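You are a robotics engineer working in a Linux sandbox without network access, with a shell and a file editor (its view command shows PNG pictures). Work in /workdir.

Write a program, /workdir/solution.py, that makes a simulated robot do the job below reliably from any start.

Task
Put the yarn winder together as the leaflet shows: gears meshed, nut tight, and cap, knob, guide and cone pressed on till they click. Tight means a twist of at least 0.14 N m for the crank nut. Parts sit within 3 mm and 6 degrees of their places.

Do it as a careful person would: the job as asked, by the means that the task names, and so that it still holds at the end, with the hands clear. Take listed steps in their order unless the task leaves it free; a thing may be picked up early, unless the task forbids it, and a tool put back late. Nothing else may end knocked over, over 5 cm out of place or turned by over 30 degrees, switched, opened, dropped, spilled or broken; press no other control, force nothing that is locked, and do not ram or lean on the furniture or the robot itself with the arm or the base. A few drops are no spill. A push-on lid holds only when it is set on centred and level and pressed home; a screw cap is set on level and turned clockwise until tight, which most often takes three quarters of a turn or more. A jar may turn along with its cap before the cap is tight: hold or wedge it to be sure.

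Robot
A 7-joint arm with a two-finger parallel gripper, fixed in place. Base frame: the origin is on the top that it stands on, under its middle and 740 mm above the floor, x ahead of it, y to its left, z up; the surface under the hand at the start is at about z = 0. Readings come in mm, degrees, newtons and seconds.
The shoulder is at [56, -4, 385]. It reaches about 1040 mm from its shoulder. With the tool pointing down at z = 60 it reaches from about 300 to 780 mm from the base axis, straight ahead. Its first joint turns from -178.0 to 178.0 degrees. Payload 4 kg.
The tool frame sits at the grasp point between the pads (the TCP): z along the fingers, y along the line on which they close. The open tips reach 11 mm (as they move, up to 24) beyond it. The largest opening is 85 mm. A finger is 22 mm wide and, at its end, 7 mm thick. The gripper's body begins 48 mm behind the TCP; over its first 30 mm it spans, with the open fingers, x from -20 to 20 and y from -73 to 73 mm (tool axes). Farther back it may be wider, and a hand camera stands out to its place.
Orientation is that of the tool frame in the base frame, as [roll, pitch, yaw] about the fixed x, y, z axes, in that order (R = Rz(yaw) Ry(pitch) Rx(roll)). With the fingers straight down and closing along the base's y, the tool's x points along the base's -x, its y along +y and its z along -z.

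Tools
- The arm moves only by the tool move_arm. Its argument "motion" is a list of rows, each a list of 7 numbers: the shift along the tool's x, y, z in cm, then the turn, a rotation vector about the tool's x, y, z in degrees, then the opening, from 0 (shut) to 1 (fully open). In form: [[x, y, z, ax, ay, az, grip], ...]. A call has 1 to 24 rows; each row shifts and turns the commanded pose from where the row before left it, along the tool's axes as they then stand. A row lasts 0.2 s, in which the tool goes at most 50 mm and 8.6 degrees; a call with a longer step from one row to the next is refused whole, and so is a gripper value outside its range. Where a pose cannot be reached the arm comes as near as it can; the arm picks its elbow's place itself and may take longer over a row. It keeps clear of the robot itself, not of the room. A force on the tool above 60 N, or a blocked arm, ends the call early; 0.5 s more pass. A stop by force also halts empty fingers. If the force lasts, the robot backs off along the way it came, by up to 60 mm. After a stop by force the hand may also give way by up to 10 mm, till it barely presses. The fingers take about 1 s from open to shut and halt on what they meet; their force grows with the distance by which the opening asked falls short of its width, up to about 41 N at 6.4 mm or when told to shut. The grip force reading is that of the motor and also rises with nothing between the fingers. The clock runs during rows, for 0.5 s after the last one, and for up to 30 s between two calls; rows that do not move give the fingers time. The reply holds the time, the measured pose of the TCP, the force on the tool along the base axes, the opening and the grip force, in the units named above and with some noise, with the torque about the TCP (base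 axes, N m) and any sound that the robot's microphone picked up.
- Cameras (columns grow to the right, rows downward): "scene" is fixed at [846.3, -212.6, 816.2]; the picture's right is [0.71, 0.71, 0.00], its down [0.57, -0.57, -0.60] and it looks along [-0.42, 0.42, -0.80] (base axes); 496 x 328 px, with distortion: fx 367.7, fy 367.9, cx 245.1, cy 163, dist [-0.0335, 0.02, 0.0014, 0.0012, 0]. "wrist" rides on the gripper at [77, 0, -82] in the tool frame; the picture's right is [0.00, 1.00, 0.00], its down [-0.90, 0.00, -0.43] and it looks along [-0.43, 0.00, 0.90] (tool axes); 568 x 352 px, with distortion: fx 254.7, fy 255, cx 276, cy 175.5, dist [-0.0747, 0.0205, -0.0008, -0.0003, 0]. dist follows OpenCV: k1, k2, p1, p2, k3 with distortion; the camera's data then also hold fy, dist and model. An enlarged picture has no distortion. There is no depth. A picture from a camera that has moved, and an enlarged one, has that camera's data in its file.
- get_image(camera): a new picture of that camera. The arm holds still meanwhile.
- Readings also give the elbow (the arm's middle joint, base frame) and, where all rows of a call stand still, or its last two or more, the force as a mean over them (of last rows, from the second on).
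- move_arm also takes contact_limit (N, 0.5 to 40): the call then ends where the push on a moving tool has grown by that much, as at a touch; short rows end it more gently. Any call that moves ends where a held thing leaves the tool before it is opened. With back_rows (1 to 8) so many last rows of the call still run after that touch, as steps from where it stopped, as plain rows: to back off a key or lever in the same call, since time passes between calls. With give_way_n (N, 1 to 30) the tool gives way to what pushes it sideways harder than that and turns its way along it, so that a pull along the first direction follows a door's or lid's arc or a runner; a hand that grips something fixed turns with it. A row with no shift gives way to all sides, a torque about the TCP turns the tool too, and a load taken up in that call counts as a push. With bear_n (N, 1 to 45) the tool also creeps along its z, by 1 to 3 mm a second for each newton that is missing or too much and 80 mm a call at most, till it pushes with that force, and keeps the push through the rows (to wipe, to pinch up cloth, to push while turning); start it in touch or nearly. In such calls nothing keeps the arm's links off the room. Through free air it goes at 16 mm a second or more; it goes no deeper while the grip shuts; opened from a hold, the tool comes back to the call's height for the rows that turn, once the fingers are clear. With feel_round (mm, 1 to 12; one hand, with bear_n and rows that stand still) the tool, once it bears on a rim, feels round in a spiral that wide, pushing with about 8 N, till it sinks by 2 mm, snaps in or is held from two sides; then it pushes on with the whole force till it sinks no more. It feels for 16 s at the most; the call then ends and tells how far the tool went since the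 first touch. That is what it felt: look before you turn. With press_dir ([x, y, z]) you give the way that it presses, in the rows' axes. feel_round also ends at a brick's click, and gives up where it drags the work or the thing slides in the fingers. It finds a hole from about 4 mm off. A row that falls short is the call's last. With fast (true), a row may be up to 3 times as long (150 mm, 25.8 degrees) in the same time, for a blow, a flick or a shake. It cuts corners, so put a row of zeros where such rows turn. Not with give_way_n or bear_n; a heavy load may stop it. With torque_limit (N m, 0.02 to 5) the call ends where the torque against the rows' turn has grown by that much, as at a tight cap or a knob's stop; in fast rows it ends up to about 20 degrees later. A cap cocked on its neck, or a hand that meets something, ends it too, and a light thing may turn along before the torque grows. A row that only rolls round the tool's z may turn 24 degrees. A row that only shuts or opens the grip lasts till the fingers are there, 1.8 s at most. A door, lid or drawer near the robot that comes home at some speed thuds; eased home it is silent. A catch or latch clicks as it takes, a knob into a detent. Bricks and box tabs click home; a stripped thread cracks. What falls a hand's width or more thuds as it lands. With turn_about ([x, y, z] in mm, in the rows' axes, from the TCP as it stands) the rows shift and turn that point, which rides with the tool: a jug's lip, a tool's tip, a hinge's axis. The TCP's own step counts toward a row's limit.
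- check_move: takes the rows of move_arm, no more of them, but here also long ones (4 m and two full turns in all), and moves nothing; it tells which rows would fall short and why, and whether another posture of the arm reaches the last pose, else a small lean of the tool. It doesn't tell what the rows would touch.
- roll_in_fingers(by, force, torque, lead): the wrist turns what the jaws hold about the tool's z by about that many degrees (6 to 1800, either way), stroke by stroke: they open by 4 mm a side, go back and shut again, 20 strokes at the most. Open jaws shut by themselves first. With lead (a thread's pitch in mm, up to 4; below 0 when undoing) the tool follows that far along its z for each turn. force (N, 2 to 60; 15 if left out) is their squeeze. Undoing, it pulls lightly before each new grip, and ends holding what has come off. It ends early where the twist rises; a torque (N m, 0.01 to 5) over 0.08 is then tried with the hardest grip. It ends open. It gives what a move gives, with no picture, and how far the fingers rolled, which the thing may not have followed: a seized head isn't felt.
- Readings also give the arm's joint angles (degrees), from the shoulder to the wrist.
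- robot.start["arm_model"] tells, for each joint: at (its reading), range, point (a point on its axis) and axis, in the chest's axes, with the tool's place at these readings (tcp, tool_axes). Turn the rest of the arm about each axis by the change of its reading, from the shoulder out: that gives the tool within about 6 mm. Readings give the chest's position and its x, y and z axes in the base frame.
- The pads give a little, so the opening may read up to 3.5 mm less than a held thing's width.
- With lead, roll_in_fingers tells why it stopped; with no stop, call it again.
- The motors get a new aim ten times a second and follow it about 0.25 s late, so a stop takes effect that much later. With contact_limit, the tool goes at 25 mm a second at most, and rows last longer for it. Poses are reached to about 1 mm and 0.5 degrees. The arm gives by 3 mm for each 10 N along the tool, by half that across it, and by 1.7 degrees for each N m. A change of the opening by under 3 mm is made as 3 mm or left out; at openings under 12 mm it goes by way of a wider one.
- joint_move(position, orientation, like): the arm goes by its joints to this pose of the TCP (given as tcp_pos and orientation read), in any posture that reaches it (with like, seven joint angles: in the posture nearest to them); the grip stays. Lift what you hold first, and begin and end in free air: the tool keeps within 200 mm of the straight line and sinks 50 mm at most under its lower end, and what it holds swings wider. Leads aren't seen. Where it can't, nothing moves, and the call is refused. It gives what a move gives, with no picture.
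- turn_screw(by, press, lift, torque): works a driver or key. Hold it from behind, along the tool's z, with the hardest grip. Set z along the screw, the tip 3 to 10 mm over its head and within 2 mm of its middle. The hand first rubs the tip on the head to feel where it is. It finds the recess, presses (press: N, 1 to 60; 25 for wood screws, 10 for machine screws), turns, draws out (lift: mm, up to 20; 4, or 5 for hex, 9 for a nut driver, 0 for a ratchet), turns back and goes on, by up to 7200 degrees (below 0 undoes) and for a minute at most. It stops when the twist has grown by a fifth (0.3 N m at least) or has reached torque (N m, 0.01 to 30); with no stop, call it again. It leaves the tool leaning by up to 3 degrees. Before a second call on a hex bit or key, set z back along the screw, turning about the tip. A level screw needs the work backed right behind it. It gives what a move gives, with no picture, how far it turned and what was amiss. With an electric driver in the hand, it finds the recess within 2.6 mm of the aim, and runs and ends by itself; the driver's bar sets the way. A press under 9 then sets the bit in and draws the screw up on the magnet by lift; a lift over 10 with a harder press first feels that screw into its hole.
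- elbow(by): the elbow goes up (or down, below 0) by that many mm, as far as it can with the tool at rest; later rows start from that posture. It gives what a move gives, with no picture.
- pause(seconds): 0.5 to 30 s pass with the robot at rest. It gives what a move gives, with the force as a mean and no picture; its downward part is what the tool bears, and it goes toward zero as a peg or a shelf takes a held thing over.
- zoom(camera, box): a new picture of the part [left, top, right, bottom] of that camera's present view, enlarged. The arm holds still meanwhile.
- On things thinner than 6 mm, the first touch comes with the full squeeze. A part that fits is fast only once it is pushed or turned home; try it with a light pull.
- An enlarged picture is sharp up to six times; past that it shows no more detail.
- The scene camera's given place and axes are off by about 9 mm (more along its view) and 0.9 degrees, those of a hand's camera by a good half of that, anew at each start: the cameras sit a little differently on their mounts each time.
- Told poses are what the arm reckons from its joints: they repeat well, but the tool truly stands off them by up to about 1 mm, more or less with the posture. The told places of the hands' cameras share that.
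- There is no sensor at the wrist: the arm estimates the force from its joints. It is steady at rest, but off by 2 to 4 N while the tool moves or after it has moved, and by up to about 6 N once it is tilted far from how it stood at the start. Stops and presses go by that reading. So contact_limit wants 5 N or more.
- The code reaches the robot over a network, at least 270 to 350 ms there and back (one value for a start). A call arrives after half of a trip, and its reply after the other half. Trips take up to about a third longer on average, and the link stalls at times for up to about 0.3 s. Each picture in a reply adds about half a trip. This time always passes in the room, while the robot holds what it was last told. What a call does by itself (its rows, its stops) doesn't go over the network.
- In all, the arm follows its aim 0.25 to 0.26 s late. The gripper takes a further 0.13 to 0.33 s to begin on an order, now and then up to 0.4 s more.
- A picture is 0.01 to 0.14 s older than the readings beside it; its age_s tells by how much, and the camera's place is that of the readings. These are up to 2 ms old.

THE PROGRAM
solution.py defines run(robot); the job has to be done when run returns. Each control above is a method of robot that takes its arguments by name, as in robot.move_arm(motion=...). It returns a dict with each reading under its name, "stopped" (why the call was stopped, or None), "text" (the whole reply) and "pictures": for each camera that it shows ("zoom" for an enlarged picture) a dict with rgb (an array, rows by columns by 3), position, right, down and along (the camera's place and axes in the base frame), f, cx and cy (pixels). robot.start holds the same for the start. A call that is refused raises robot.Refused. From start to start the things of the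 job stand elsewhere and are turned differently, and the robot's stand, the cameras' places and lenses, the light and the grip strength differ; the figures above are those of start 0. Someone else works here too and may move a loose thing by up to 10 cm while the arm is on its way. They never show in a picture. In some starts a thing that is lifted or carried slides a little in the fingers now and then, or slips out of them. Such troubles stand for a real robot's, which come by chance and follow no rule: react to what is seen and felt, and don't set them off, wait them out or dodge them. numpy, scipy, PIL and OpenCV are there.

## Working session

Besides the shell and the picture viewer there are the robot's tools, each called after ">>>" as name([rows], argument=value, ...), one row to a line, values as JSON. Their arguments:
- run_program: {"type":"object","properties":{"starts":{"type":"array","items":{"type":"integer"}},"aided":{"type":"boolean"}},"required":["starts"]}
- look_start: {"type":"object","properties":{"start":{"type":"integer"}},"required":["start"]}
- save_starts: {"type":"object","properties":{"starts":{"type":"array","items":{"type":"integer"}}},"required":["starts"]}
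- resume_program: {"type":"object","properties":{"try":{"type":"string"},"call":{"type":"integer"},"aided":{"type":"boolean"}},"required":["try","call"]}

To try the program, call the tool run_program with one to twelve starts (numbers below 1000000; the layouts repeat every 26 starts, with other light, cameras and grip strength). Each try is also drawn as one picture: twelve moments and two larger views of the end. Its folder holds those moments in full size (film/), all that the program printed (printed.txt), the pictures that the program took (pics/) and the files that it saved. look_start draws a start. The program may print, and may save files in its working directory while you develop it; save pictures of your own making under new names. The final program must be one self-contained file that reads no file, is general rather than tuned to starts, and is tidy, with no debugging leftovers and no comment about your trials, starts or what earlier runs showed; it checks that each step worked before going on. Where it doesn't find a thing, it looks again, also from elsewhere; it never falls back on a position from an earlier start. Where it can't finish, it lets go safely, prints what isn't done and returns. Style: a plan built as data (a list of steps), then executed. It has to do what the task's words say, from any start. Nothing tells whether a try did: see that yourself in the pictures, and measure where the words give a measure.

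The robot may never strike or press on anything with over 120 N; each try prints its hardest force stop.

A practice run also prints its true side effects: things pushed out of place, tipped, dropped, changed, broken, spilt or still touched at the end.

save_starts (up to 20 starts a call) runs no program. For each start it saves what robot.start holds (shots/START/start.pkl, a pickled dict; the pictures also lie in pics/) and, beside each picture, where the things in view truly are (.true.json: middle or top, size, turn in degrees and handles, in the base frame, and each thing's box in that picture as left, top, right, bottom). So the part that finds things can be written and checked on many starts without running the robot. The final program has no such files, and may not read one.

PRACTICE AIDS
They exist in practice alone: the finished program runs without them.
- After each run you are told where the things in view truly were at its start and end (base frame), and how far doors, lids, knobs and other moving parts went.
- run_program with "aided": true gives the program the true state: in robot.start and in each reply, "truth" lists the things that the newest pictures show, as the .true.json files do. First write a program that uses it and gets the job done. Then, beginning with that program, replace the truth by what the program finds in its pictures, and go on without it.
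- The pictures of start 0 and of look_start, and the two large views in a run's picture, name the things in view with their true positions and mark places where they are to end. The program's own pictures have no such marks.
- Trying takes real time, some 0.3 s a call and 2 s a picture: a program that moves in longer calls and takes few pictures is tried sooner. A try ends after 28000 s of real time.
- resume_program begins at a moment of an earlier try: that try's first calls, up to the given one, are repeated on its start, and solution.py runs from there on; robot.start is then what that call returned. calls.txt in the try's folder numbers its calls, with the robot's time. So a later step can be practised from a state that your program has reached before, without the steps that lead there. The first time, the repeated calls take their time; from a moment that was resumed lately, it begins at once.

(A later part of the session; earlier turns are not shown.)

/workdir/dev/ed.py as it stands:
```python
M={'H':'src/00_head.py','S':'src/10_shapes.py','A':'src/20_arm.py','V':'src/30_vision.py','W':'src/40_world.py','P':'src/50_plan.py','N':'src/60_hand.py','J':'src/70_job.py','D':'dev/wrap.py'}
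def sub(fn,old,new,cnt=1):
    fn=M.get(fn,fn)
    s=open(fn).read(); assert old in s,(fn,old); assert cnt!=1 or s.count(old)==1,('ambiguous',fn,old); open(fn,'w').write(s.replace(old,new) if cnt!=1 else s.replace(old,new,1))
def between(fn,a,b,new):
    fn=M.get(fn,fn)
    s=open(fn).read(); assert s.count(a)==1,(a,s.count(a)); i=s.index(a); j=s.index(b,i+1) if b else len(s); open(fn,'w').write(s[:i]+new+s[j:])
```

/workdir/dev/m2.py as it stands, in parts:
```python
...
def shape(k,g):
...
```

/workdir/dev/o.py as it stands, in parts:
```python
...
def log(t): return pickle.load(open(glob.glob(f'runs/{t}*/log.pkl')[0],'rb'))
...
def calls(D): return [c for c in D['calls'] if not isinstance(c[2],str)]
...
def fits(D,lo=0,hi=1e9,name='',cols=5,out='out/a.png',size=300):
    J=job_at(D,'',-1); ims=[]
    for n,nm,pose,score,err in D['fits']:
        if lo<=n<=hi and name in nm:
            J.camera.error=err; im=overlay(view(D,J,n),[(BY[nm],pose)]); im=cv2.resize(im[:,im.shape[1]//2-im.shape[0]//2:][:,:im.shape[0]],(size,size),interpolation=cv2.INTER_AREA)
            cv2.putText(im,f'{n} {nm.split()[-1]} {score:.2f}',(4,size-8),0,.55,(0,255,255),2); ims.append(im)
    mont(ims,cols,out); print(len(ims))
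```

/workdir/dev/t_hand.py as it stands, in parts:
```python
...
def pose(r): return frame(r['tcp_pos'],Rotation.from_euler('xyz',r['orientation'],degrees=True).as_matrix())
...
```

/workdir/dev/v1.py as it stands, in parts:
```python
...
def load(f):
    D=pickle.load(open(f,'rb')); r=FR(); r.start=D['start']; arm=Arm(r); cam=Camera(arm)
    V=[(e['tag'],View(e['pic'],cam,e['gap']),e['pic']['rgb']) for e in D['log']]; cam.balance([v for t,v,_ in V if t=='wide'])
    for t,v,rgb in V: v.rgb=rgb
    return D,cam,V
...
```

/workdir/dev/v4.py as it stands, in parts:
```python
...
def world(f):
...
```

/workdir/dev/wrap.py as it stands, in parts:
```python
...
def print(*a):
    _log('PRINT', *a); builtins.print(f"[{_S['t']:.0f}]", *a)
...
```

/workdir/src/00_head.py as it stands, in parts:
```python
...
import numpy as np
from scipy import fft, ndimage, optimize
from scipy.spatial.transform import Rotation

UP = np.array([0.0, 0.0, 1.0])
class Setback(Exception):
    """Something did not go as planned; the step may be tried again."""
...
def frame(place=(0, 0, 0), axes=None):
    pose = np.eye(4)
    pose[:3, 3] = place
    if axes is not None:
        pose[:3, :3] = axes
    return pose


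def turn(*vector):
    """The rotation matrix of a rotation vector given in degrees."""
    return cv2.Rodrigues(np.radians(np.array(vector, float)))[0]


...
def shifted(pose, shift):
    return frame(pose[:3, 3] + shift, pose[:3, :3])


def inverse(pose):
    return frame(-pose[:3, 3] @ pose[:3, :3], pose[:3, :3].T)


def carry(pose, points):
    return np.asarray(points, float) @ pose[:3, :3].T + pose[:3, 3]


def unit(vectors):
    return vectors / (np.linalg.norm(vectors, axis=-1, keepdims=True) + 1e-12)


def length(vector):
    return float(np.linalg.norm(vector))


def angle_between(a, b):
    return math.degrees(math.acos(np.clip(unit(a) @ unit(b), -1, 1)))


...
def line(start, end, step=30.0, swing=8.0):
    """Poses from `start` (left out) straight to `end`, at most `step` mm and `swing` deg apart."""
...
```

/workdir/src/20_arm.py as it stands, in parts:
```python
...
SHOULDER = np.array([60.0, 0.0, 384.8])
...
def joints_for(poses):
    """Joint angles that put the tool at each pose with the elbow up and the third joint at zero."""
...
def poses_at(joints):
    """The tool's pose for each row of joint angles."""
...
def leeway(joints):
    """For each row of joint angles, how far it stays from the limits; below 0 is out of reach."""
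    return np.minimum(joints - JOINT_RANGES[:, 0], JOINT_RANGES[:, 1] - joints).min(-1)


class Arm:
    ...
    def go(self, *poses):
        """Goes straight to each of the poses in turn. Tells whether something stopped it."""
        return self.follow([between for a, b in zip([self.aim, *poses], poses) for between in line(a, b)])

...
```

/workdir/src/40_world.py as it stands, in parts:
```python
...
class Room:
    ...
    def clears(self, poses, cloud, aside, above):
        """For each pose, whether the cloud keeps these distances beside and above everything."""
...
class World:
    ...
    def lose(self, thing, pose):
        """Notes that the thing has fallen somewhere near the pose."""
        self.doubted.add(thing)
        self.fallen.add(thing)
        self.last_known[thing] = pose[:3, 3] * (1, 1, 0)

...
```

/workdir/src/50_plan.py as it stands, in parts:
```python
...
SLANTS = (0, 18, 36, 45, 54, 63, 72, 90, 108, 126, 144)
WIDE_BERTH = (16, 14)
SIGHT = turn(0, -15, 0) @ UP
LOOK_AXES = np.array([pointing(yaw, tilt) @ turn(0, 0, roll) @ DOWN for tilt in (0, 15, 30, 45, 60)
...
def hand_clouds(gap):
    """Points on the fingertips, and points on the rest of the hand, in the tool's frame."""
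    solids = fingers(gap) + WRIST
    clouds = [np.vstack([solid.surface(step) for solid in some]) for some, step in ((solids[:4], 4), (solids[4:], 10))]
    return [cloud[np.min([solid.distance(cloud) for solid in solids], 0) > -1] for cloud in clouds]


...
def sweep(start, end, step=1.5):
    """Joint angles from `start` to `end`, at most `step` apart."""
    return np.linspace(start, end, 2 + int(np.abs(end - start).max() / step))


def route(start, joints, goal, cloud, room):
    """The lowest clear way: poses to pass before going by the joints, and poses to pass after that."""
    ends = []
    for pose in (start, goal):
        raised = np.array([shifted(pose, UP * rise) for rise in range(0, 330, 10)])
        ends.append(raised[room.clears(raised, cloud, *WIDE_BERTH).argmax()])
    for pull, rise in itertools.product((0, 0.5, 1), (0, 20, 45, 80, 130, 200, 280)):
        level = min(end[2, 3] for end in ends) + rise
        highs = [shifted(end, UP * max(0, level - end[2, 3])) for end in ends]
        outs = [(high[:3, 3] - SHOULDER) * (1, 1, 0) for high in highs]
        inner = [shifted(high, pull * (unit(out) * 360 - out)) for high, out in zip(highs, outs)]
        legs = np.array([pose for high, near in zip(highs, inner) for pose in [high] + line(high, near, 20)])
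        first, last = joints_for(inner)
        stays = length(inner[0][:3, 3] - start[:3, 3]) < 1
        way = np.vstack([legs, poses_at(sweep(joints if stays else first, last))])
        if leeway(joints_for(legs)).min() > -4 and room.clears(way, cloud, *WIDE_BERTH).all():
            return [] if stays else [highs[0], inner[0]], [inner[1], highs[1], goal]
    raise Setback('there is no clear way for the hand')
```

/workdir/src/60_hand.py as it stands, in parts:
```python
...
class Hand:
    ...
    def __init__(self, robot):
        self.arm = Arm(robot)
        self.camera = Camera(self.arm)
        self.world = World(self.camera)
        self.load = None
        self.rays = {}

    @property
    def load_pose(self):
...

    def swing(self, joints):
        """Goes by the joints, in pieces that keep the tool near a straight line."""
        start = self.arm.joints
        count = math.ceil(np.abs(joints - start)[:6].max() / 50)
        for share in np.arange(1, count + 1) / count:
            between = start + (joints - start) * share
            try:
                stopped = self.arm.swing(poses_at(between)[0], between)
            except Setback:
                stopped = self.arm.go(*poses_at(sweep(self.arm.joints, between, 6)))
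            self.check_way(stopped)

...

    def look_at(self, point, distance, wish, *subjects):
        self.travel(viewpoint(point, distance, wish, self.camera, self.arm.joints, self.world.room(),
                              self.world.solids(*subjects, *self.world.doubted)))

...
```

```bash
cd /workdir && cat > dev/d2.py <<'E'
exec(open('dev/o.py').read())
R=[]
for f in sorted(glob.glob('runs/02[0-2]_*/log.pkl')):
    D=pickle.load(open(f,'rb')); prev=None
    for c,k,r in D['calls']:
        if c=='joint_move' and prev is not None:
            a=np.array(prev['joint angles']); b=np.array(k['like']); P=poses_at(sweep(a,b)); p=P[:,:3,3]; d=unit(p[-1]-p[0]); off=p-p[0]; dev=np.linalg.norm(off-np.outer(off@d,d),axis=1).max()
            R.append((isinstance(r,str),abs(a[6]-b[6]),dev,min(p[0,2],p[-1,2])-p[:,2].min(),np.degrees(np.arccos(-P[:,2,2])).max(),*a,*b, 0 if isinstance(r,str) else r['time_s']-prev['time_s']))
        if not isinstance(r,str) and 'joint angles' in r: prev=r
R=np.array(R); print(len(R))
for r in R[np.argsort(-R[:,1])[:22]]: print(r.round().astype(int))
print(R[R[:,0]>0].round().astype(int)); print('max dev/sink/tilt ok',R[R[:,0]==0][:,2:5].max(0))
E
python3 dev/d2.py | cut -c1-1500
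```

```text
961
[   1  268   49   48   69   34   37    5   80  -16   56 -122    6   53    0   89  -45   95  146    0]
[   0  265    4    3   15   24   60   -1   46    8   60  153   16   62    0   41  -11   66 -112   18]
[   0  227   15    8   15   33   51   -3   80   22   45  100   20   47    0   88  -17   35 -127   14]
[   0  221   11    9   29   48   60    8   69   20   67 -128   27   49    0   85    0   46   93   13]
[   0  209    0    0    0   30   56    2   69   -2   55 -118   29   56    0   69    0   55   91   12]
[  1 204   7   6  54  19  79  -1  27 -34  81 -76   3  79   0  39 -46  93 128   0]
[  1 203   7   7  54  19  78  -1  27 -34  81 -76   3  79   0  39 -47  92 128   0]
[  0 203   6   6  54 -32  65   0  58 -39  68 -64 -47  68   0  66 -49  80 138  13]
[   0  197   28    1    0   37   38    3  109   -3   33 -147   -5   31    0  128    0   21   50   11]
[   0  196   11    0   15  -28   30    0  119  -30   26 -115  -11   40    0  109   13   30   81   18]
[   0  193    0    0    0   32   51    1   80   -2   49 -104   31   51    0   80    0   49   89   12]
[   0  189   18    0   15   24   37    2   96  -17   35 -109    0   36    0   89   18   56   80   26]
[  0 188  25   0  51 -10  45  -2 108 -57  40 -44   9  61   0  81 -37  79 144  13]
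[   0  186    1    0   18  -14   65    1   47  -14   58 -130  -15   69    0   53  -18   47   56   12]
[  0 183  41   0  15  71  46   1 102  10  25 -42  31  49   0  78  12  40 140  10]
[   0  182   21    0   15   45   54   -1   67   17   64   66   30   49    0   91  -19   33 -116   14]
[  0 180   0   0   1  28  62   2  55  -1  63 -86  27  62   0  54   0  64  94  11]
[  0 179   0   0   0  35  47   1  90  -1  43 -94  34  47   0  89   0  43  86  11]
[  0 178   0   0   0  32  51   2  80  -2  48 -90  31  51   0  80   0  49  88  11]
[  0 178   0   0   0   3  48   0 120   0  13 -88   4  48   0 120   0  13  90  10]
[  0 177   0   0   1   5  47   2 120  -3  13 -87   5  48   0 120   0  12  90  10]
[  0 176   0   0   0   4  48  -1 119   3  13  86   4  48   0 119   0  13 -90  10]
[[   1  204    7    6   54   19   79   -1   27  -34   81  -76    3   79    0   39  -46   93  128    0]
 [   1  268   49   48   69   34   37    5   80  -16   56 -122    6   53    0   89  -45   95  146    0]
 [   1  203    7    7   54   19   78   -1   27  -34   81  -76    3   79    0   39  -47   92  128    0]
 [   1  148   79    0   48    5   59   -5  123  -85   41    1  -44   58    0   93  -49   60  149    0]]
max dev/sink/tilt ok [78.25 33.13   nan]/workdir/dev/d2.py:8: RuntimeWarning: invalid value encountered in arccos
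  R.append((isinstance(r,str),abs(a[6]-b[6]),dev,min(p[0,2],p[-1,2])-p[:,2].min(),np.degrees(np.arccos(-P[:,2,2])).max(),*a,*b, 0 if isinstance(r,str) else r['time_s']-prev['time_s']))
```

```bash
cd /workdir && grep -n -A42 "===== press on the knob" runs/022_start3/printed.txt | cut -c1-210 | tail -30; grep -h INHAND runs/022_*/printed.txt | awk '{$1="";$2="";print}' | cut -c1-110 | sort | awk -F'[][]' '{split($(NF-1),a," "); m=0; for(i in a){v=a[i]<0?-a[i]:a[i]; if(v>m)m=v}; if(m>2.2) print}'
```

```text
219-[ 511.1 #183]     joint 0  [809.8 239.  153.8] tilt 30 F [-0.6 -0.5  1.1] g 0.0 [  10   64   -2   54  -25   39 -129] 
220-[ 513.8 #184]     move_ 5  [809.  239.   73.5] tilt 30 F [ 0.5 -0.1  0.3] g 48.8  
221-[ 513.8 #185] measure crank knob s=0.92 sup=39 at [831.9 263.1   8.4] tilt 89.9 err [-0.1  0.1 -0.6] ttilt 90 moved [-0.1, 0.23, -0.27] [-0.1 -0.1  0.1]
222-[ 515.6 #186]     move_ 2  [814.4 245.3  60.6] tilt 30 F [-0.2  1.  -1.2] g 48.8  
223-[ 518.2 #187]     move_ 9 {'contact_limit': 9} [828.1 259.6  26.5] tilt 30 F [-1.2  0.3  0.7] g 48.8  
224-[ 519.6 #188]     move_ 1  [828.2 258.9  25.9] tilt 30 F [-0.7  0.8  0.5] g 39.5  
225-[ 521.0 #189]     move_ 3  [828.  259.3  49.5] tilt 30 F [ 0.6 -0.4 -1.1] g 39.5  
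226-[ 522.7 #190]     move_ 3  [828.2 259.1  68.2] tilt 30 F [ 0.5  0.7 -2.2] g 40.1  
227-[ 525.2 #191]     joint 0  [618.9  95.1  69. ] tilt 0 F [ 1.   0.3 -1.5] g 40.1 [  11   57    2   80   -3   42 -148] 
228-[ 526.7 #192]     move_ 3  [619.7  94.6  48.5] tilt 0 F [ 0.2 -2.7 -0.4] g 40.1  
229-[ 526.7 #193] measure crank knob s=0.83 sup=33 at [614.9  91.5  30.1] tilt 90.0 err [-0.1  0.5  0.1] ttilt 90 moved [1.76, 0.49, 0.45] [-0.  0.  0.]
230-[ 526.7 #193] INHAND crank knob true-pred [2.  0.  0.5] tilt 90 pred 90 grip 27.8
231-[ 530.4 #194]     move_ 12 {'contact_limit': 6} [619.3  94.4  27. ] tilt 0 F [-0.2 -0.5  0.7] g 40.1  ['stopped in row 11: the force on the tool changed by as much as was asked; the commanded pose now lies 
232-[ 530.4 #194] let go at [627.2  75.9   8.6] in base [ 152.2 -218.8    8.6]
233-[ 531.8 #195]     move_ 3  [619.4  94.5  27. ] tilt 0 F [ 0.1 -0.5  0.3] g 40.1  
234-[ 533.3 #196]     move_ 1  [619.4  94.5  27. ] tilt 0 F [ 0.2 -0.5  0.1] g 49.2  
235-[ 535.7 #197]     move_ 7  [618.7  94.6  82.3] tilt 0 F [ 1.3 -0.5 -1.8] g 49.2  
236-[ 535.7 #197] inspect crank knob
237-[ 535.7 #197] look for crank knob [614.6  91.4   8.6] 230.0
238-[ 539.2 #198]     joint 0  [605.   75.  148.5] tilt 15 F [ 2.   0.4 -1.8] g 49.2 [   1   45    0   94  -22   36 -103] 
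239-[ 541.4 #199]     move_ 3  [604.9  74.9 148. ] tilt 15 F [ 1.9  0.4 -1.9] g 0.0  
240-[ 541.4 #200] recognise crank knob [614.6  91.4   8.6] s=0.79 sup=50 at [616.8  92.8   8.7] tilt 89.8 err [-0.2 -0.2 -0.3] ttilt 90
241-[ 541.4 #201] TAKE crank knob cost 80 width 17 tilts 36 54 to [564.9 276.7  27.9] hold [-19.7   0.   43.2]
242-[ 547.8 #202]     joint 0  [542.6  79.7  83.3] tilt 13 F [-1.  -0.7 -0.6] g 0.0 [ 17  51  -1  95  22  38 -32] 
243-[ 552.4 #203]     joint 0  [581.4 135.4  72.7] tilt 36 F [-0.8 -0.5  0.1] g 0.0 [34 58  0 97 64 41 40] 
244-[ 554.5 #204]     move_ 3  [581.5 135.2  72.9] tilt 36 F [-0.8 -0.5  0.1] g 26.0  
245-[ 554.5 #205] measure crank knob s=0.94 sup=43 at [617.2  92.4   8.7] tilt 89.3 err [ 0.2 -0.6 -0.3] ttilt 90 moved [0.38, -0.43, -0.05] [ 0.4  0.3 -0. ]
246-[ 556.2 #206]     move_ 2  [588.1 128.1  61.3] tilt 35 F [ 0.6  0.1 -0.2] g 26.0  
247-[ 558.7 #207]     move_ 8 {'contact_limit': 9} [602.4 109.2  28. ] tilt 35 F [-0.4 -0.1 -1.8] g 26.0  
248-[ 560.1 #208]     move_ 1  [602.3 109.3  28.1] tilt 35 F [-0.2  0.  -1.6] g 16.7  
  #102] INHAND winding cone true-pred [-2.3 -0.7 1.3] tilt 95 pred 95 grip 39.9
  #215] INHAND crank knob true-pred [ 5.8 -0.5 7. ] tilt 20 pred 0 grip 27.7
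  #241] INHAND yarn guide true-pred [3. 0.2 1.2] tilt 1 pred 0 grip 31.4
  #259] INHAND winding cone true-pred [-2.6 -0.8 0.4] tilt 1 pred 0 grip 32.5
  #277] INHAND winding cone true-pred [-0.1 0.5 4.3] tilt 5 pred 0 grip 39.3
  #281] INHAND winding cone true-pred [-1. 0.1 4.4] tilt 3 pred 0 grip 31.3
  #294] INHAND yarn guide true-pred [ 2.2 -0.3 2.3] tilt 0 pred 0 grip 37.4
  #322] INHAND yarn guide true-pred [-2.4 0.5 -3.9] tilt 2 pred 0 grip 32.4
  #346] INHAND winding cone true-pred [-0.6 2.6 0. ] tilt 86 pred 91 grip 37.8
  #63] INHAND winding cone true-pred [-3.2 -0.1 3.4] tilt 114 pred 111 grip 39.9
  #68] INHAND winding cone true-pred [-5.9 -0.9 1.1] tilt 120 pred 117 grip 36.2
```

```bash
cd /workdir && cat dev/h1.py; python3 - <<'E'
exec(open('dev/o.py').read())
D=log('022_start3'); print([(n,nm,round(s,2)) for n,nm,p,s,e in D['fits'] if 'knob' in nm])
fits(D,200,400,'knob',5)
E
```

```text
# in-hand fits: null distribution and simulated slides
import sys; sys.path.insert(0,'dev')
exec(open('dev/o.py').read())
def inhand(r):
    D=log(r); J=job_at(D,'',-1); C=calls(D); n0=D['ckpt'][0]['call']
    for n,nm,pose,score,err in D['fits']:
        prev=[c[2] for c in C[:n-n0] if 'grip_force' in c[2]][-1]
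        if prev['grip_force']>20 and prev['finger_gap']>10:
            t=[t for t in C[n-n0-1][2].get('truth',[]) if t['name']==nm]
            if t: yield n,BY[nm],pose,view(D,J,n),t[0],prev
if __name__=='__main__':
  for r in sys.argv[1:]:
    for n,th,pose,v,t,prev in inhand(r):
        ax=v.tool[:3,:3]; mid=carry(pose,th.shape.middle)
        if t['tilt']<3: p0=frame(axes=turn(0,0,heading(pose[:3,0]))); p0=shifted(p0,np.array(t['centre'])+(.6,.3,0)-carry(p0,th.shape.middle)) if th is not CONE else pose
        else: p0=pose
        out=[]
        for d,a in (((0,0,0),0),((3,0,0),0),((0,0,3),0),((0,0,0),8)):
            piv=carry(v.tool,UP*15); p=frame(piv+ax@d,turn(*ax[:,1]*a))@shifted(p0,-piv)
            F=[fit(th,p,[v],s,(),ax) for s in SLIDES]
            e=[(carry(f.pose,th.shape.middle)-carry(p0,th.shape.middle))@ax for f in F]; rot=[turn_of(f.pose[:3,:3]@p0[:3,:3].T)@ax[:,1] for f in F]
            out.append(f'{F[0].score:.2f}/{F[1].score:.2f} '+' '.join(f'({x[0]:4.1f},{x[2]:4.1f},{q:3.0f})' for x,q in zip(e,rot)))
        print(r[4:],n,th.name[-5:],f"sl{angle_between(-ax[:,2],p0[:3,2]):3.0f} G{prev['grip_force']:.0f}",' | '.join(out))
[(43, 'crank knob', np.float64(0.9)), (179, 'crank knob', np.float64(0.85)), (185, 'crank knob', np.float64(0.92)), (193, 'crank knob', np.float64(0.83)), (200, 'crank knob', np.float64(0.79)), (205, 'crank knob', np.float64(0.94)), (215, 'crank knob', np.float64(0.36)), (231, 'crank knob', np.float64(0.81)), (234, 'crank knob', np.float64(0.91)), (238, 'crank knob', np.float64(0.95)), (242, 'crank knob', np.float64(0.92)), (246, 'crank knob', np.float64(0.81)), (250, 'crank knob', np.float64(0.91))]
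9
```

View /workdir/out/a.png

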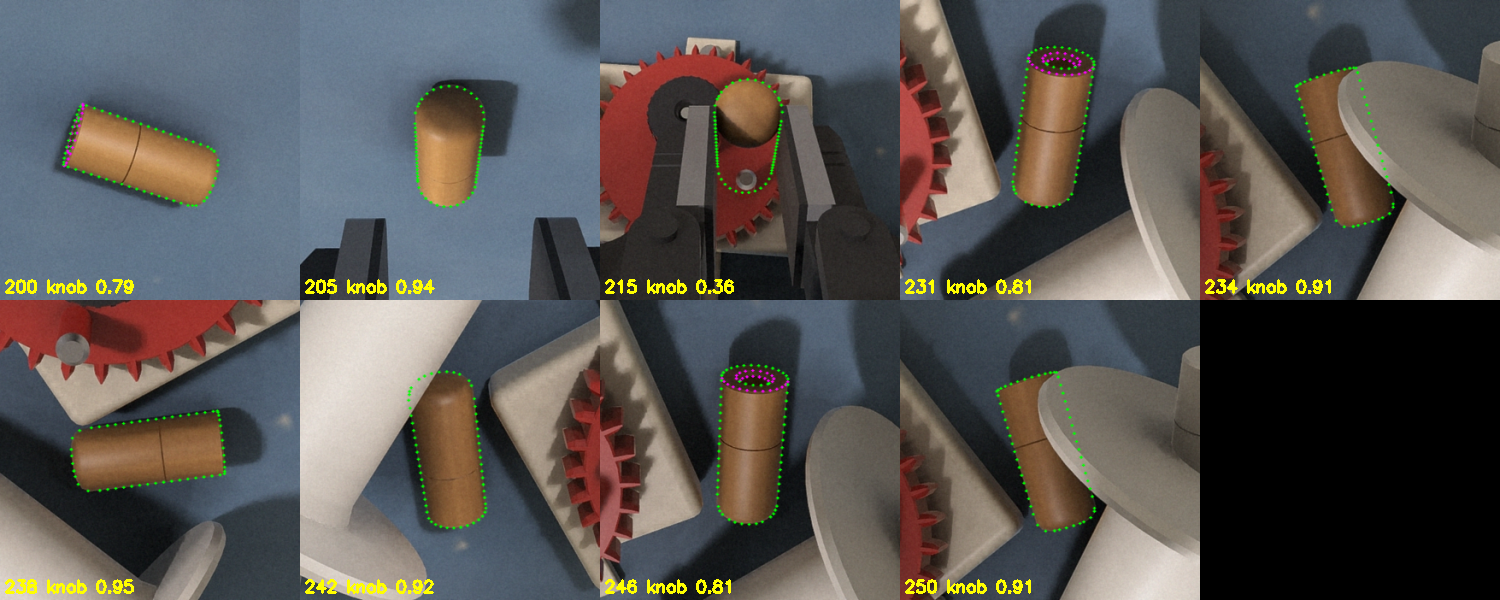

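```bash
cd /workdir && grep -B3 -A1 "left the tool" runs/02[0-2]_*/printed.txt | cut -c1-230; grep -h "^[a-z].*: " runs/022_*/printed.txt | sort | uniq -c
```

```text
runs/020_start3/printed.txt-[ 536.1 #201]     move_ 8 {'contact_limit': 9} [613.4 111.4  28.5] tilt 27 F [0.3 0.3 1. ] g 26.0  
runs/020_start3/printed.txt-[ 537.7 #202]     move_ 1  [613.3 111.4  28.3] tilt 27 F [0.3 0.3 1. ] g 16.7  
runs/020_start3/printed.txt-[ 539.2 #203]     move_ 3  [613.2 111.4  52.3] tilt 27 F [ 1.2 -0.4 -1.6] g 16.7  
runs/020_start3/printed.txt:[ 540.8 #204]     move_ 7  [613.2 111.5 140.1] tilt 27 F [-0.8 -0.2  0.1] g 0.0  ['stopped in row 4: the held thing left the tool; the commanded pose is now the measured one']
runs/020_start3/printed.txt-press on the knob: the crank knob slipped out of the fingers
--
runs/022_start14/printed.txt-[ 159.1 #87]     move_ 3  [181.9 363.1  66.9] tilt 0 F [-0.3 -0.5 -1.7] g 18.3  
runs/022_start14/printed.txt-[ 160.8 #88]     move_ 4  [181.5 363.2 112. ] tilt 0 F [ 1.9 -1.7 -0.3] g 18.3  
runs/022_start14/printed.txt-[ 163.1 #89]     joint 0  [379.8 294.  111.2] tilt 0 F [ 2.1  0.1 -1.7] g 18.1 [ 43  42   1 109  -1  29 -41] 
runs/022_start14/printed.txt:[ 163.8 #90]     move_ 3  [379.4 294.2 111.2] tilt 0 F [ 2.   0.  -1.7] g 0.0  ['stopped in row 1: the held thing left the tool; the commanded pose is now the measured one']
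runs/022_start14/printed.txt-put on the small gear: the small gear slipped out of the fingers
--
runs/022_start25/printed.txt-[ 185.3 #107]     move_ 1  [287.6 177.7  37.2] tilt 0 F [-0.4  1.2 -1.1] g 21.8  
runs/022_start25/printed.txt-[ 186.7 #108]     move_ 3  [287.9 177.6  60.9] tilt 0 F [-0.7  2.  -1.8] g 21.8  
runs/022_start25/printed.txt-[ 188.6 #109]     move_ 5  [287.7 177.9 141.4] tilt 0 F [ 0.8  2.2 -1.4] g 21.8  
runs/022_start25/printed.txt:[ 190.3 #110]     joint 0  [334.6 208.2 138.4] tilt 0 F [-0.5  1.  -0.4] g 0.0 [ 36  33  -1 125   1  22  23] ['heard: thud', 'stopped: the held thing left the tool; the commanded pose is now the measur
runs/022_start25/printed.txt-mesh the crank gear: the crank gear slipped out of the fingers
--
runs/022_start4/printed.txt-[ 583.4 #213]     move_ 3  [564.3 400.8  49.4] tilt 10 F [0.9 1.4 0. ] g 40.1  
runs/022_start4/printed.txt-[ 585.7 #214]     move_ 7  [564.8 401.2 177.9] tilt 10 F [0.4 1.5 0.8] g 40.1  
runs/022_start4/printed.txt-[ 588.6 #215]     joint 0  [261.3 473.4 177.6] tilt 10 F [0.2 0.2 0.2] g 40.1 [ 70  38   0 100  10  34 -41] 
runs/022_start4/printed.txt:[ 590.4 #216]     move_ 7  [261.5 473.4  89.5] tilt 10 F [1.9 1.9 1.4] g 15.3  ['heard: thud', 'stopped in row 5: the held thing left the tool; the commanded pose is now the measured one']
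runs/022_start4/printed.txt-press on the knob: the crank knob slipped out of the fingers
      1 mesh the crank gear: the crank gear slipped out of the fingers
      1 mesh the idler gear: the idler gear is not where it was seen
      6 press in the guide: there is no clear way for the hand
      1 press on the cap: the axle cap is not where it was seen
     12 press on the cone: the fingers did not close on the winding cone
      1 press on the cone: the hand met something on its way
      5 press on the cone: there is no clear way for the hand
      5 press on the knob: the crank knob cannot be taken off the base
      1 press on the knob: the crank knob is not home
      1 press on the knob: the crank knob slipped out of the fingers
      4 press on the knob: there is no clear way for the hand
      2 put on the small gear: the fingers did not close on the winding cone
      1 put on the small gear: the small gear is not where it was seen
      1 put on the small gear: the small gear slipped out of the fingers
      1 put on the small gear: there is no way to take the small gear
```

```bash
cd /workdir && python3 - <<'E'
import sys; sys.path.insert(0,'dev')
from ed import *
sub('H','''from scipy import fft, ndimage, optimize
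''','''from scipy import fft, ndimage, optimize
from scipy.sparse import csgraph
''')
sub('P','WIDE_BERTH = (16, 14)\n','BERTHS = ((16, 14), (8, 6), (2, 2))\n')
between('P','def route(start',None,'''def way_out(pose, cloud, room):
    """The lowest pose straight above this one at which the hand is clear, and the berth that it has there."""
    for berth, highest in zip(BERTHS, (90, 300, 300)):
        poses = np.array([shifted(pose, UP * rise) for rise in range(0, highest + 1, 10)])
        clear = room.clears(poses, cloud, *berth) & (leeway(joints_for(poses)) > -3)
        if clear.any():
            return poses[clear.argmax()], berth
    raise Setback('the hand is hemmed in')


def stepping_stones(pose, cloud, room):
    """Clear postures about the pose: higher up, farther in or out, and more upright."""
    out = unit((pose[:3, 3] - SHOULDER) * (1, 1, 0))
    righting = unit(np.cross(pose[:3, 2], -UP)) * angle_between(pose[:3, 2], -UP)
    poses = np.array([frame(pose[:3, 3] + UP * rise + out * reach, turn(*righting * share) @ pose[:3, :3])
                      for rise in (20, 45, 80, 130, 200, 280) for reach in (-300, -150, -60, 0, 60, 150)
                      for share in ((0, 0.5, 1) if length(righting) > 20 else (1,))])
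    joints = joints_for(poses)
    return joints[(leeway(joints) > 0) & ((poses[:, :3, 3] - SHOULDER) @ out > 200) & room.clears(poses, cloud, *BERTHS[0])]


def route(ends, berths, cloud, room):
    """The postures to pass on a low, quick and clear way from one posture to another; each end has its own berth."""
    nodes = np.vstack([ends, *(stepping_stones(pose, cloud, room) for pose in poses_at(ends))])
    heights = poses_at(nodes)[:, 2, 3]
    costs = 25 + np.abs(nodes[:, None] - nodes).max(-1) + 0.25 * np.abs(heights[:, None] - heights)

    @functools.cache
    def is_clear(a, b):
        berth = min([BERTHS[0]] + [berths[end] for end in (a, b) if end < 2])
        poses = poses_at(sweep(nodes[a], nodes[b]))
        return poses[:, 2, 2].max() < -0.1 and all(room.clears(poses[::skip], cloud, *berth).all() for skip in (8, 1))

    for _ in range(1500):
        onward = csgraph.dijkstra(costs, indices=1, return_predecessors=True)[1]
        if onward[0] < 0:
            break
        path = [0]
        while path[-1] != 1:
            path.append(onward[path[-1]])
        blocked = [leg for leg in zip(path, path[1:]) if not is_clear(*leg)]
        if not blocked:
            return nodes[path[1:]]
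        for a, b in blocked:
            costs[[a, b]] += 2
            costs[a, b] = costs[b, a] = np.inf
    raise Setback('there is no clear way for the hand')
''')
between('N','    def swing(self, joints)','    def look_at(','''    def swing(self, joints, piece=50):
        """Goes by the joints, in pieces that keep the tool near a straight line."""
        start = self.arm.joints
        count = math.ceil(np.abs((joints - start) * (1, 1, 1, 1, 1, 1, 0.35)).max() / piece)
        for between in np.linspace(start, joints, count + 1)[1:]:
            try:
                stopped = self.arm.swing(poses_at(between)[0], between)
            except Setback:
                stopped = self.swing(between, piece / 3) if piece > 10 else self.arm.go(poses_at(between)[0])
            self.check_way(stopped)

    def check_way(self, stopped):
        if self.load and (self.arm.gap < self.load.width / 2 or 'left the tool' in self.arm.text):
            part, self.load = self.load.part, None
            self.world.lose(part, self.arm.pose)
            raise Setback(f'the {part.name} slipped out of the fingers')
        if stopped:
            raise Setback('the hand met something on its way')

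    def travel(self, goal, opening=0.0):
        """Goes to the pose by a way that is clear for the hand and its load."""
        arm, room, cloud = self.arm, self.world.room(), np.vstack(hand_clouds(45))
        if self.load:
            cloud = np.vstack([cloud, carry(inverse(self.load.hold), self.load.part.shape.cloud)])
        self.goal = goal
        (first, last), berths = zip(*(way_out(pose, cloud, room) for pose in (arm.pose, goal)))
        if first[2, 3] > arm.pose[2, 3]:
            self.check_way(arm.go(first))
        for joints in route(np.array([arm.joints, joints_for(last)[0]]), berths, cloud, room):
            self.swing(joints)
        arm.opening = opening
        self.check_way(arm.go(goal))

''')
sub('N','''        self.load = None
        self.rays = {}
''','''        self.load = None
        self.goal = self.arm.pose
        self.rays = {}
''')
E
cat dev/v1.py | head -40; cat dev/v2.py | head -30
```

```text
# offline: sightings on wides + recognise on stored zooms
import pickle,glob,cv2,numpy as np,sys,time
sys.path.insert(0,'dev'); from fit0 import grid as mont
exec(''.join(open(f).read() for f in sorted(glob.glob('src/[0-4]*.py'))))
np.set_printoptions(precision=2,suppress=True,linewidth=200)
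class FR: pass
def load(f):
    D=pickle.load(open(f,'rb')); r=FR(); r.start=D['start']; arm=Arm(r); cam=Camera(arm)
    V=[(e['tag'],View(e['pic'],cam,e['gap']),e['pic']['rgb']) for e in D['log']]; cam.balance([v for t,v,_ in V if t=='wide'])
    for t,v,rgb in V: v.rgb=rgb
    return D,cam,V
def overlay(v,items,sc=1):
    im=cv2.resize(v.rgb,None,fx=sc,fy=sc,interpolation=cv2.INTER_CUBIC)[:,:,::-1].copy()
    for th,pose in items:
        if pose is None: continue
        P,_,O=th.shape.edges(carry(inverse(pose),v.eye[:3,3])) if th.shape.forms else (th.shape.solids[0].surface(20),0,np.ones((999,3)))
        for u,o in zip(v.project(carry(pose,P)),O): cv2.circle(im,tuple(np.round(((u+.5)*sc-.5)*8).astype(int).clip(-99999,99999).tolist()),9,(0,255,0) if o.any() else (255,0,255),-1,cv2.LINE_AA,3)
    return im
BY={t.name:t for t in LOOSE}
FILES=sorted(glob.glob('runs/01[34]_*/log.pkl'))
if __name__=='__main__':
    res={}; ims=[]
    for f in FILES:
        D,cam,V=load(f); W=World(cam); t0=time.time(); out=[]
        wides=[v for t,v,_ in V if t=='wide']; best=(None,None,0)
        for v in wides:
            for p in W.sightings(v,BASE)[:2]:
                r=W.recognise(v,BASE,p); out.append(round(r[2],2))
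                if r[2]>best[2]: best=r; bv=v
        W.poses[BASE]=best[0]
        for v in wides: W.carve(v)
        W.place_leaflet(); L=W.poses.get(LEAFLET); lt=min((t for n,t in D['truth'].items() if n.startswith('leaflet')),key=lambda t:length(np.array(t['centre'])-best[0][:3,3]),default=dict(centre=[0,0,0],yaw=0))
        print(f[9:16],out,best[0][:2,3].round(0),round(heading(best[0][:3,0])),'leaf',None if L is None else ((carry(L,(0,92,133))-lt['centre']).round(0),round(wrapped(heading(L[:3,0])-lt['yaw']))),round(time.time()-t0,1))
        ims.append(overlay(bv,[(BASE,best[0])]+([(LEAFLET,L)] if L is not None else []))[:260])
    mont([cv2.resize(i,None,fx=.7,fy=.7,interpolation=cv2.INTER_AREA) for i in ims],4,'out/a.png')
import sys; sys.path.insert(0,'dev')
from v1 import *
import os
def prep(f):
    D,cam,V=load(f); W=World(cam); wides=[v for t,v,_ in V if t=='wide']
    c='out/cache_'+f[9:16]+'.pkl'
    if os.path.exists(c): W.poses[BASE]=pickle.load(open(c,'rb'))
    else:
        best=(None,None,0)
        for v in wides:
            for p in W.sightings(v,BASE)[:2]:
                r=W.recognise(v,BASE,p)
                if r.score>best[2]: best=(r.pose,0,r.score)
        W.poses[BASE]=best[0]; pickle.dump(best[0],open(c,'wb'))
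    c='out/cachel_'+f[9:16]+'.pkl'
    if os.path.exists(c): W.poses[LEAFLET],W.unknown=pickle.load(open(c,'rb'))
    else:
        for v in wides: W.carve(v)
        W.place_leaflet(); pickle.dump((W.poses[LEAFLET],W.unknown),open(c,'wb'))
        print('leaf',(inverse(W.poses[BASE])@W.poses[LEAFLET])[:2,3].round(0),round(heading((inverse(W.poses[BASE])@W.poses[LEAFLET])[:3,0])))
    return D,cam,V,W,wides
if __name__=='__main__':
    names=sys.argv[1:]; ims=[]
    for f in FILES:
        D,cam,V,W,wides=prep(f); out=[]
        for t,v,_ in V:
            if t in names:
                th=BY[t]; tr=D['truth'][t]; t0=time.time()
                F=W.recognise(v,th,np.array(tr['centre'])+(3,-3,0)); pose,score=F.pose,F.score
                if pose is None: out.append(f'{t}: none'); ims.append(overlay(v,[])); continue
```

```bash
cd /workdir && cat > dev/d3.py <<'E'
exec(open('dev/o.py').read())
for f in sorted(glob.glob('runs/022_*/log.pkl'))[:6]:
    D=pickle.load(open(f,'rb'))
    R=[r for c,k,r in calls(D) if 'joint angles' in r]
    Q=np.array([r['joint angles'] for r in R]); P=np.array([r['tcp_pos'] for r in R])
    e=P-poses_at(Q)[:,:3,3]
    q=np.radians(Q).T; a=Rotation.from_euler('Z',q[0][:,None]).apply([0,1,0]); up=Rotation.from_euler('ZYZ',np.c_[q[0],q[1],-q[2]]); b=up.apply([0,1,0])
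    A=np.stack([a,b],-1).reshape(-1,2); x=np.linalg.lstsq(A,e.ravel(),rcond=None)[0]
    res=e-(A@x).reshape(-1,3)
    print(f[5:17],np.abs(e).max(0),x,res.mean(0),np.abs(res).max(0),D['start']['chest position'], D['start']['arm_model']['point'][0])
E
python3 dev/d3.py
```

```text
022_start0/l [13.45  6.86 12.85] [-11.77  13.09] [0.08 0.02 0.01] [0.91 0.95 1.01] [0.1, 0.1, 384.9] [60.0, 0.0, -128.3]
022_start10/ [9.41 2.43 8.02] [-11.81  13.1 ] [0.11 0.03 0.03] [1.45 1.11 0.89] [0.1, -0.0, 384.8] [60.0, 0.0, -128.3]
022_start13/ [5.83 2.18 8.77] [-12.28  13.62] [ 0.16 -0.04  0.06] [0.97 1.15 1.13] [0.0, -0.0, 384.8] [60.0, 0.0, -128.3]
022_start14/ [6.   2.09 2.55] [-12.26  13.55] [ 0.07 -0.01 -0.02] [1.   1.23 0.71] [0.1, 0.0, 384.7] [60.0, 0.0, -128.3]
022_start2/l [11.44  4.03  8.19] [-12.02  13.27] [ 0.1   0.04 -0.  ] [1.03 1.14 0.88] [0.0, -0.1, 384.7] [60.0, 0.0, -128.3]
022_start21/ [6.16 2.22 7.02] [-12.02  13.39] [0.09 0.03 0.01] [1.13 1.   0.92] [-0.2, 0.1, 384.7] [60.0, 0.0, -128.3]
```

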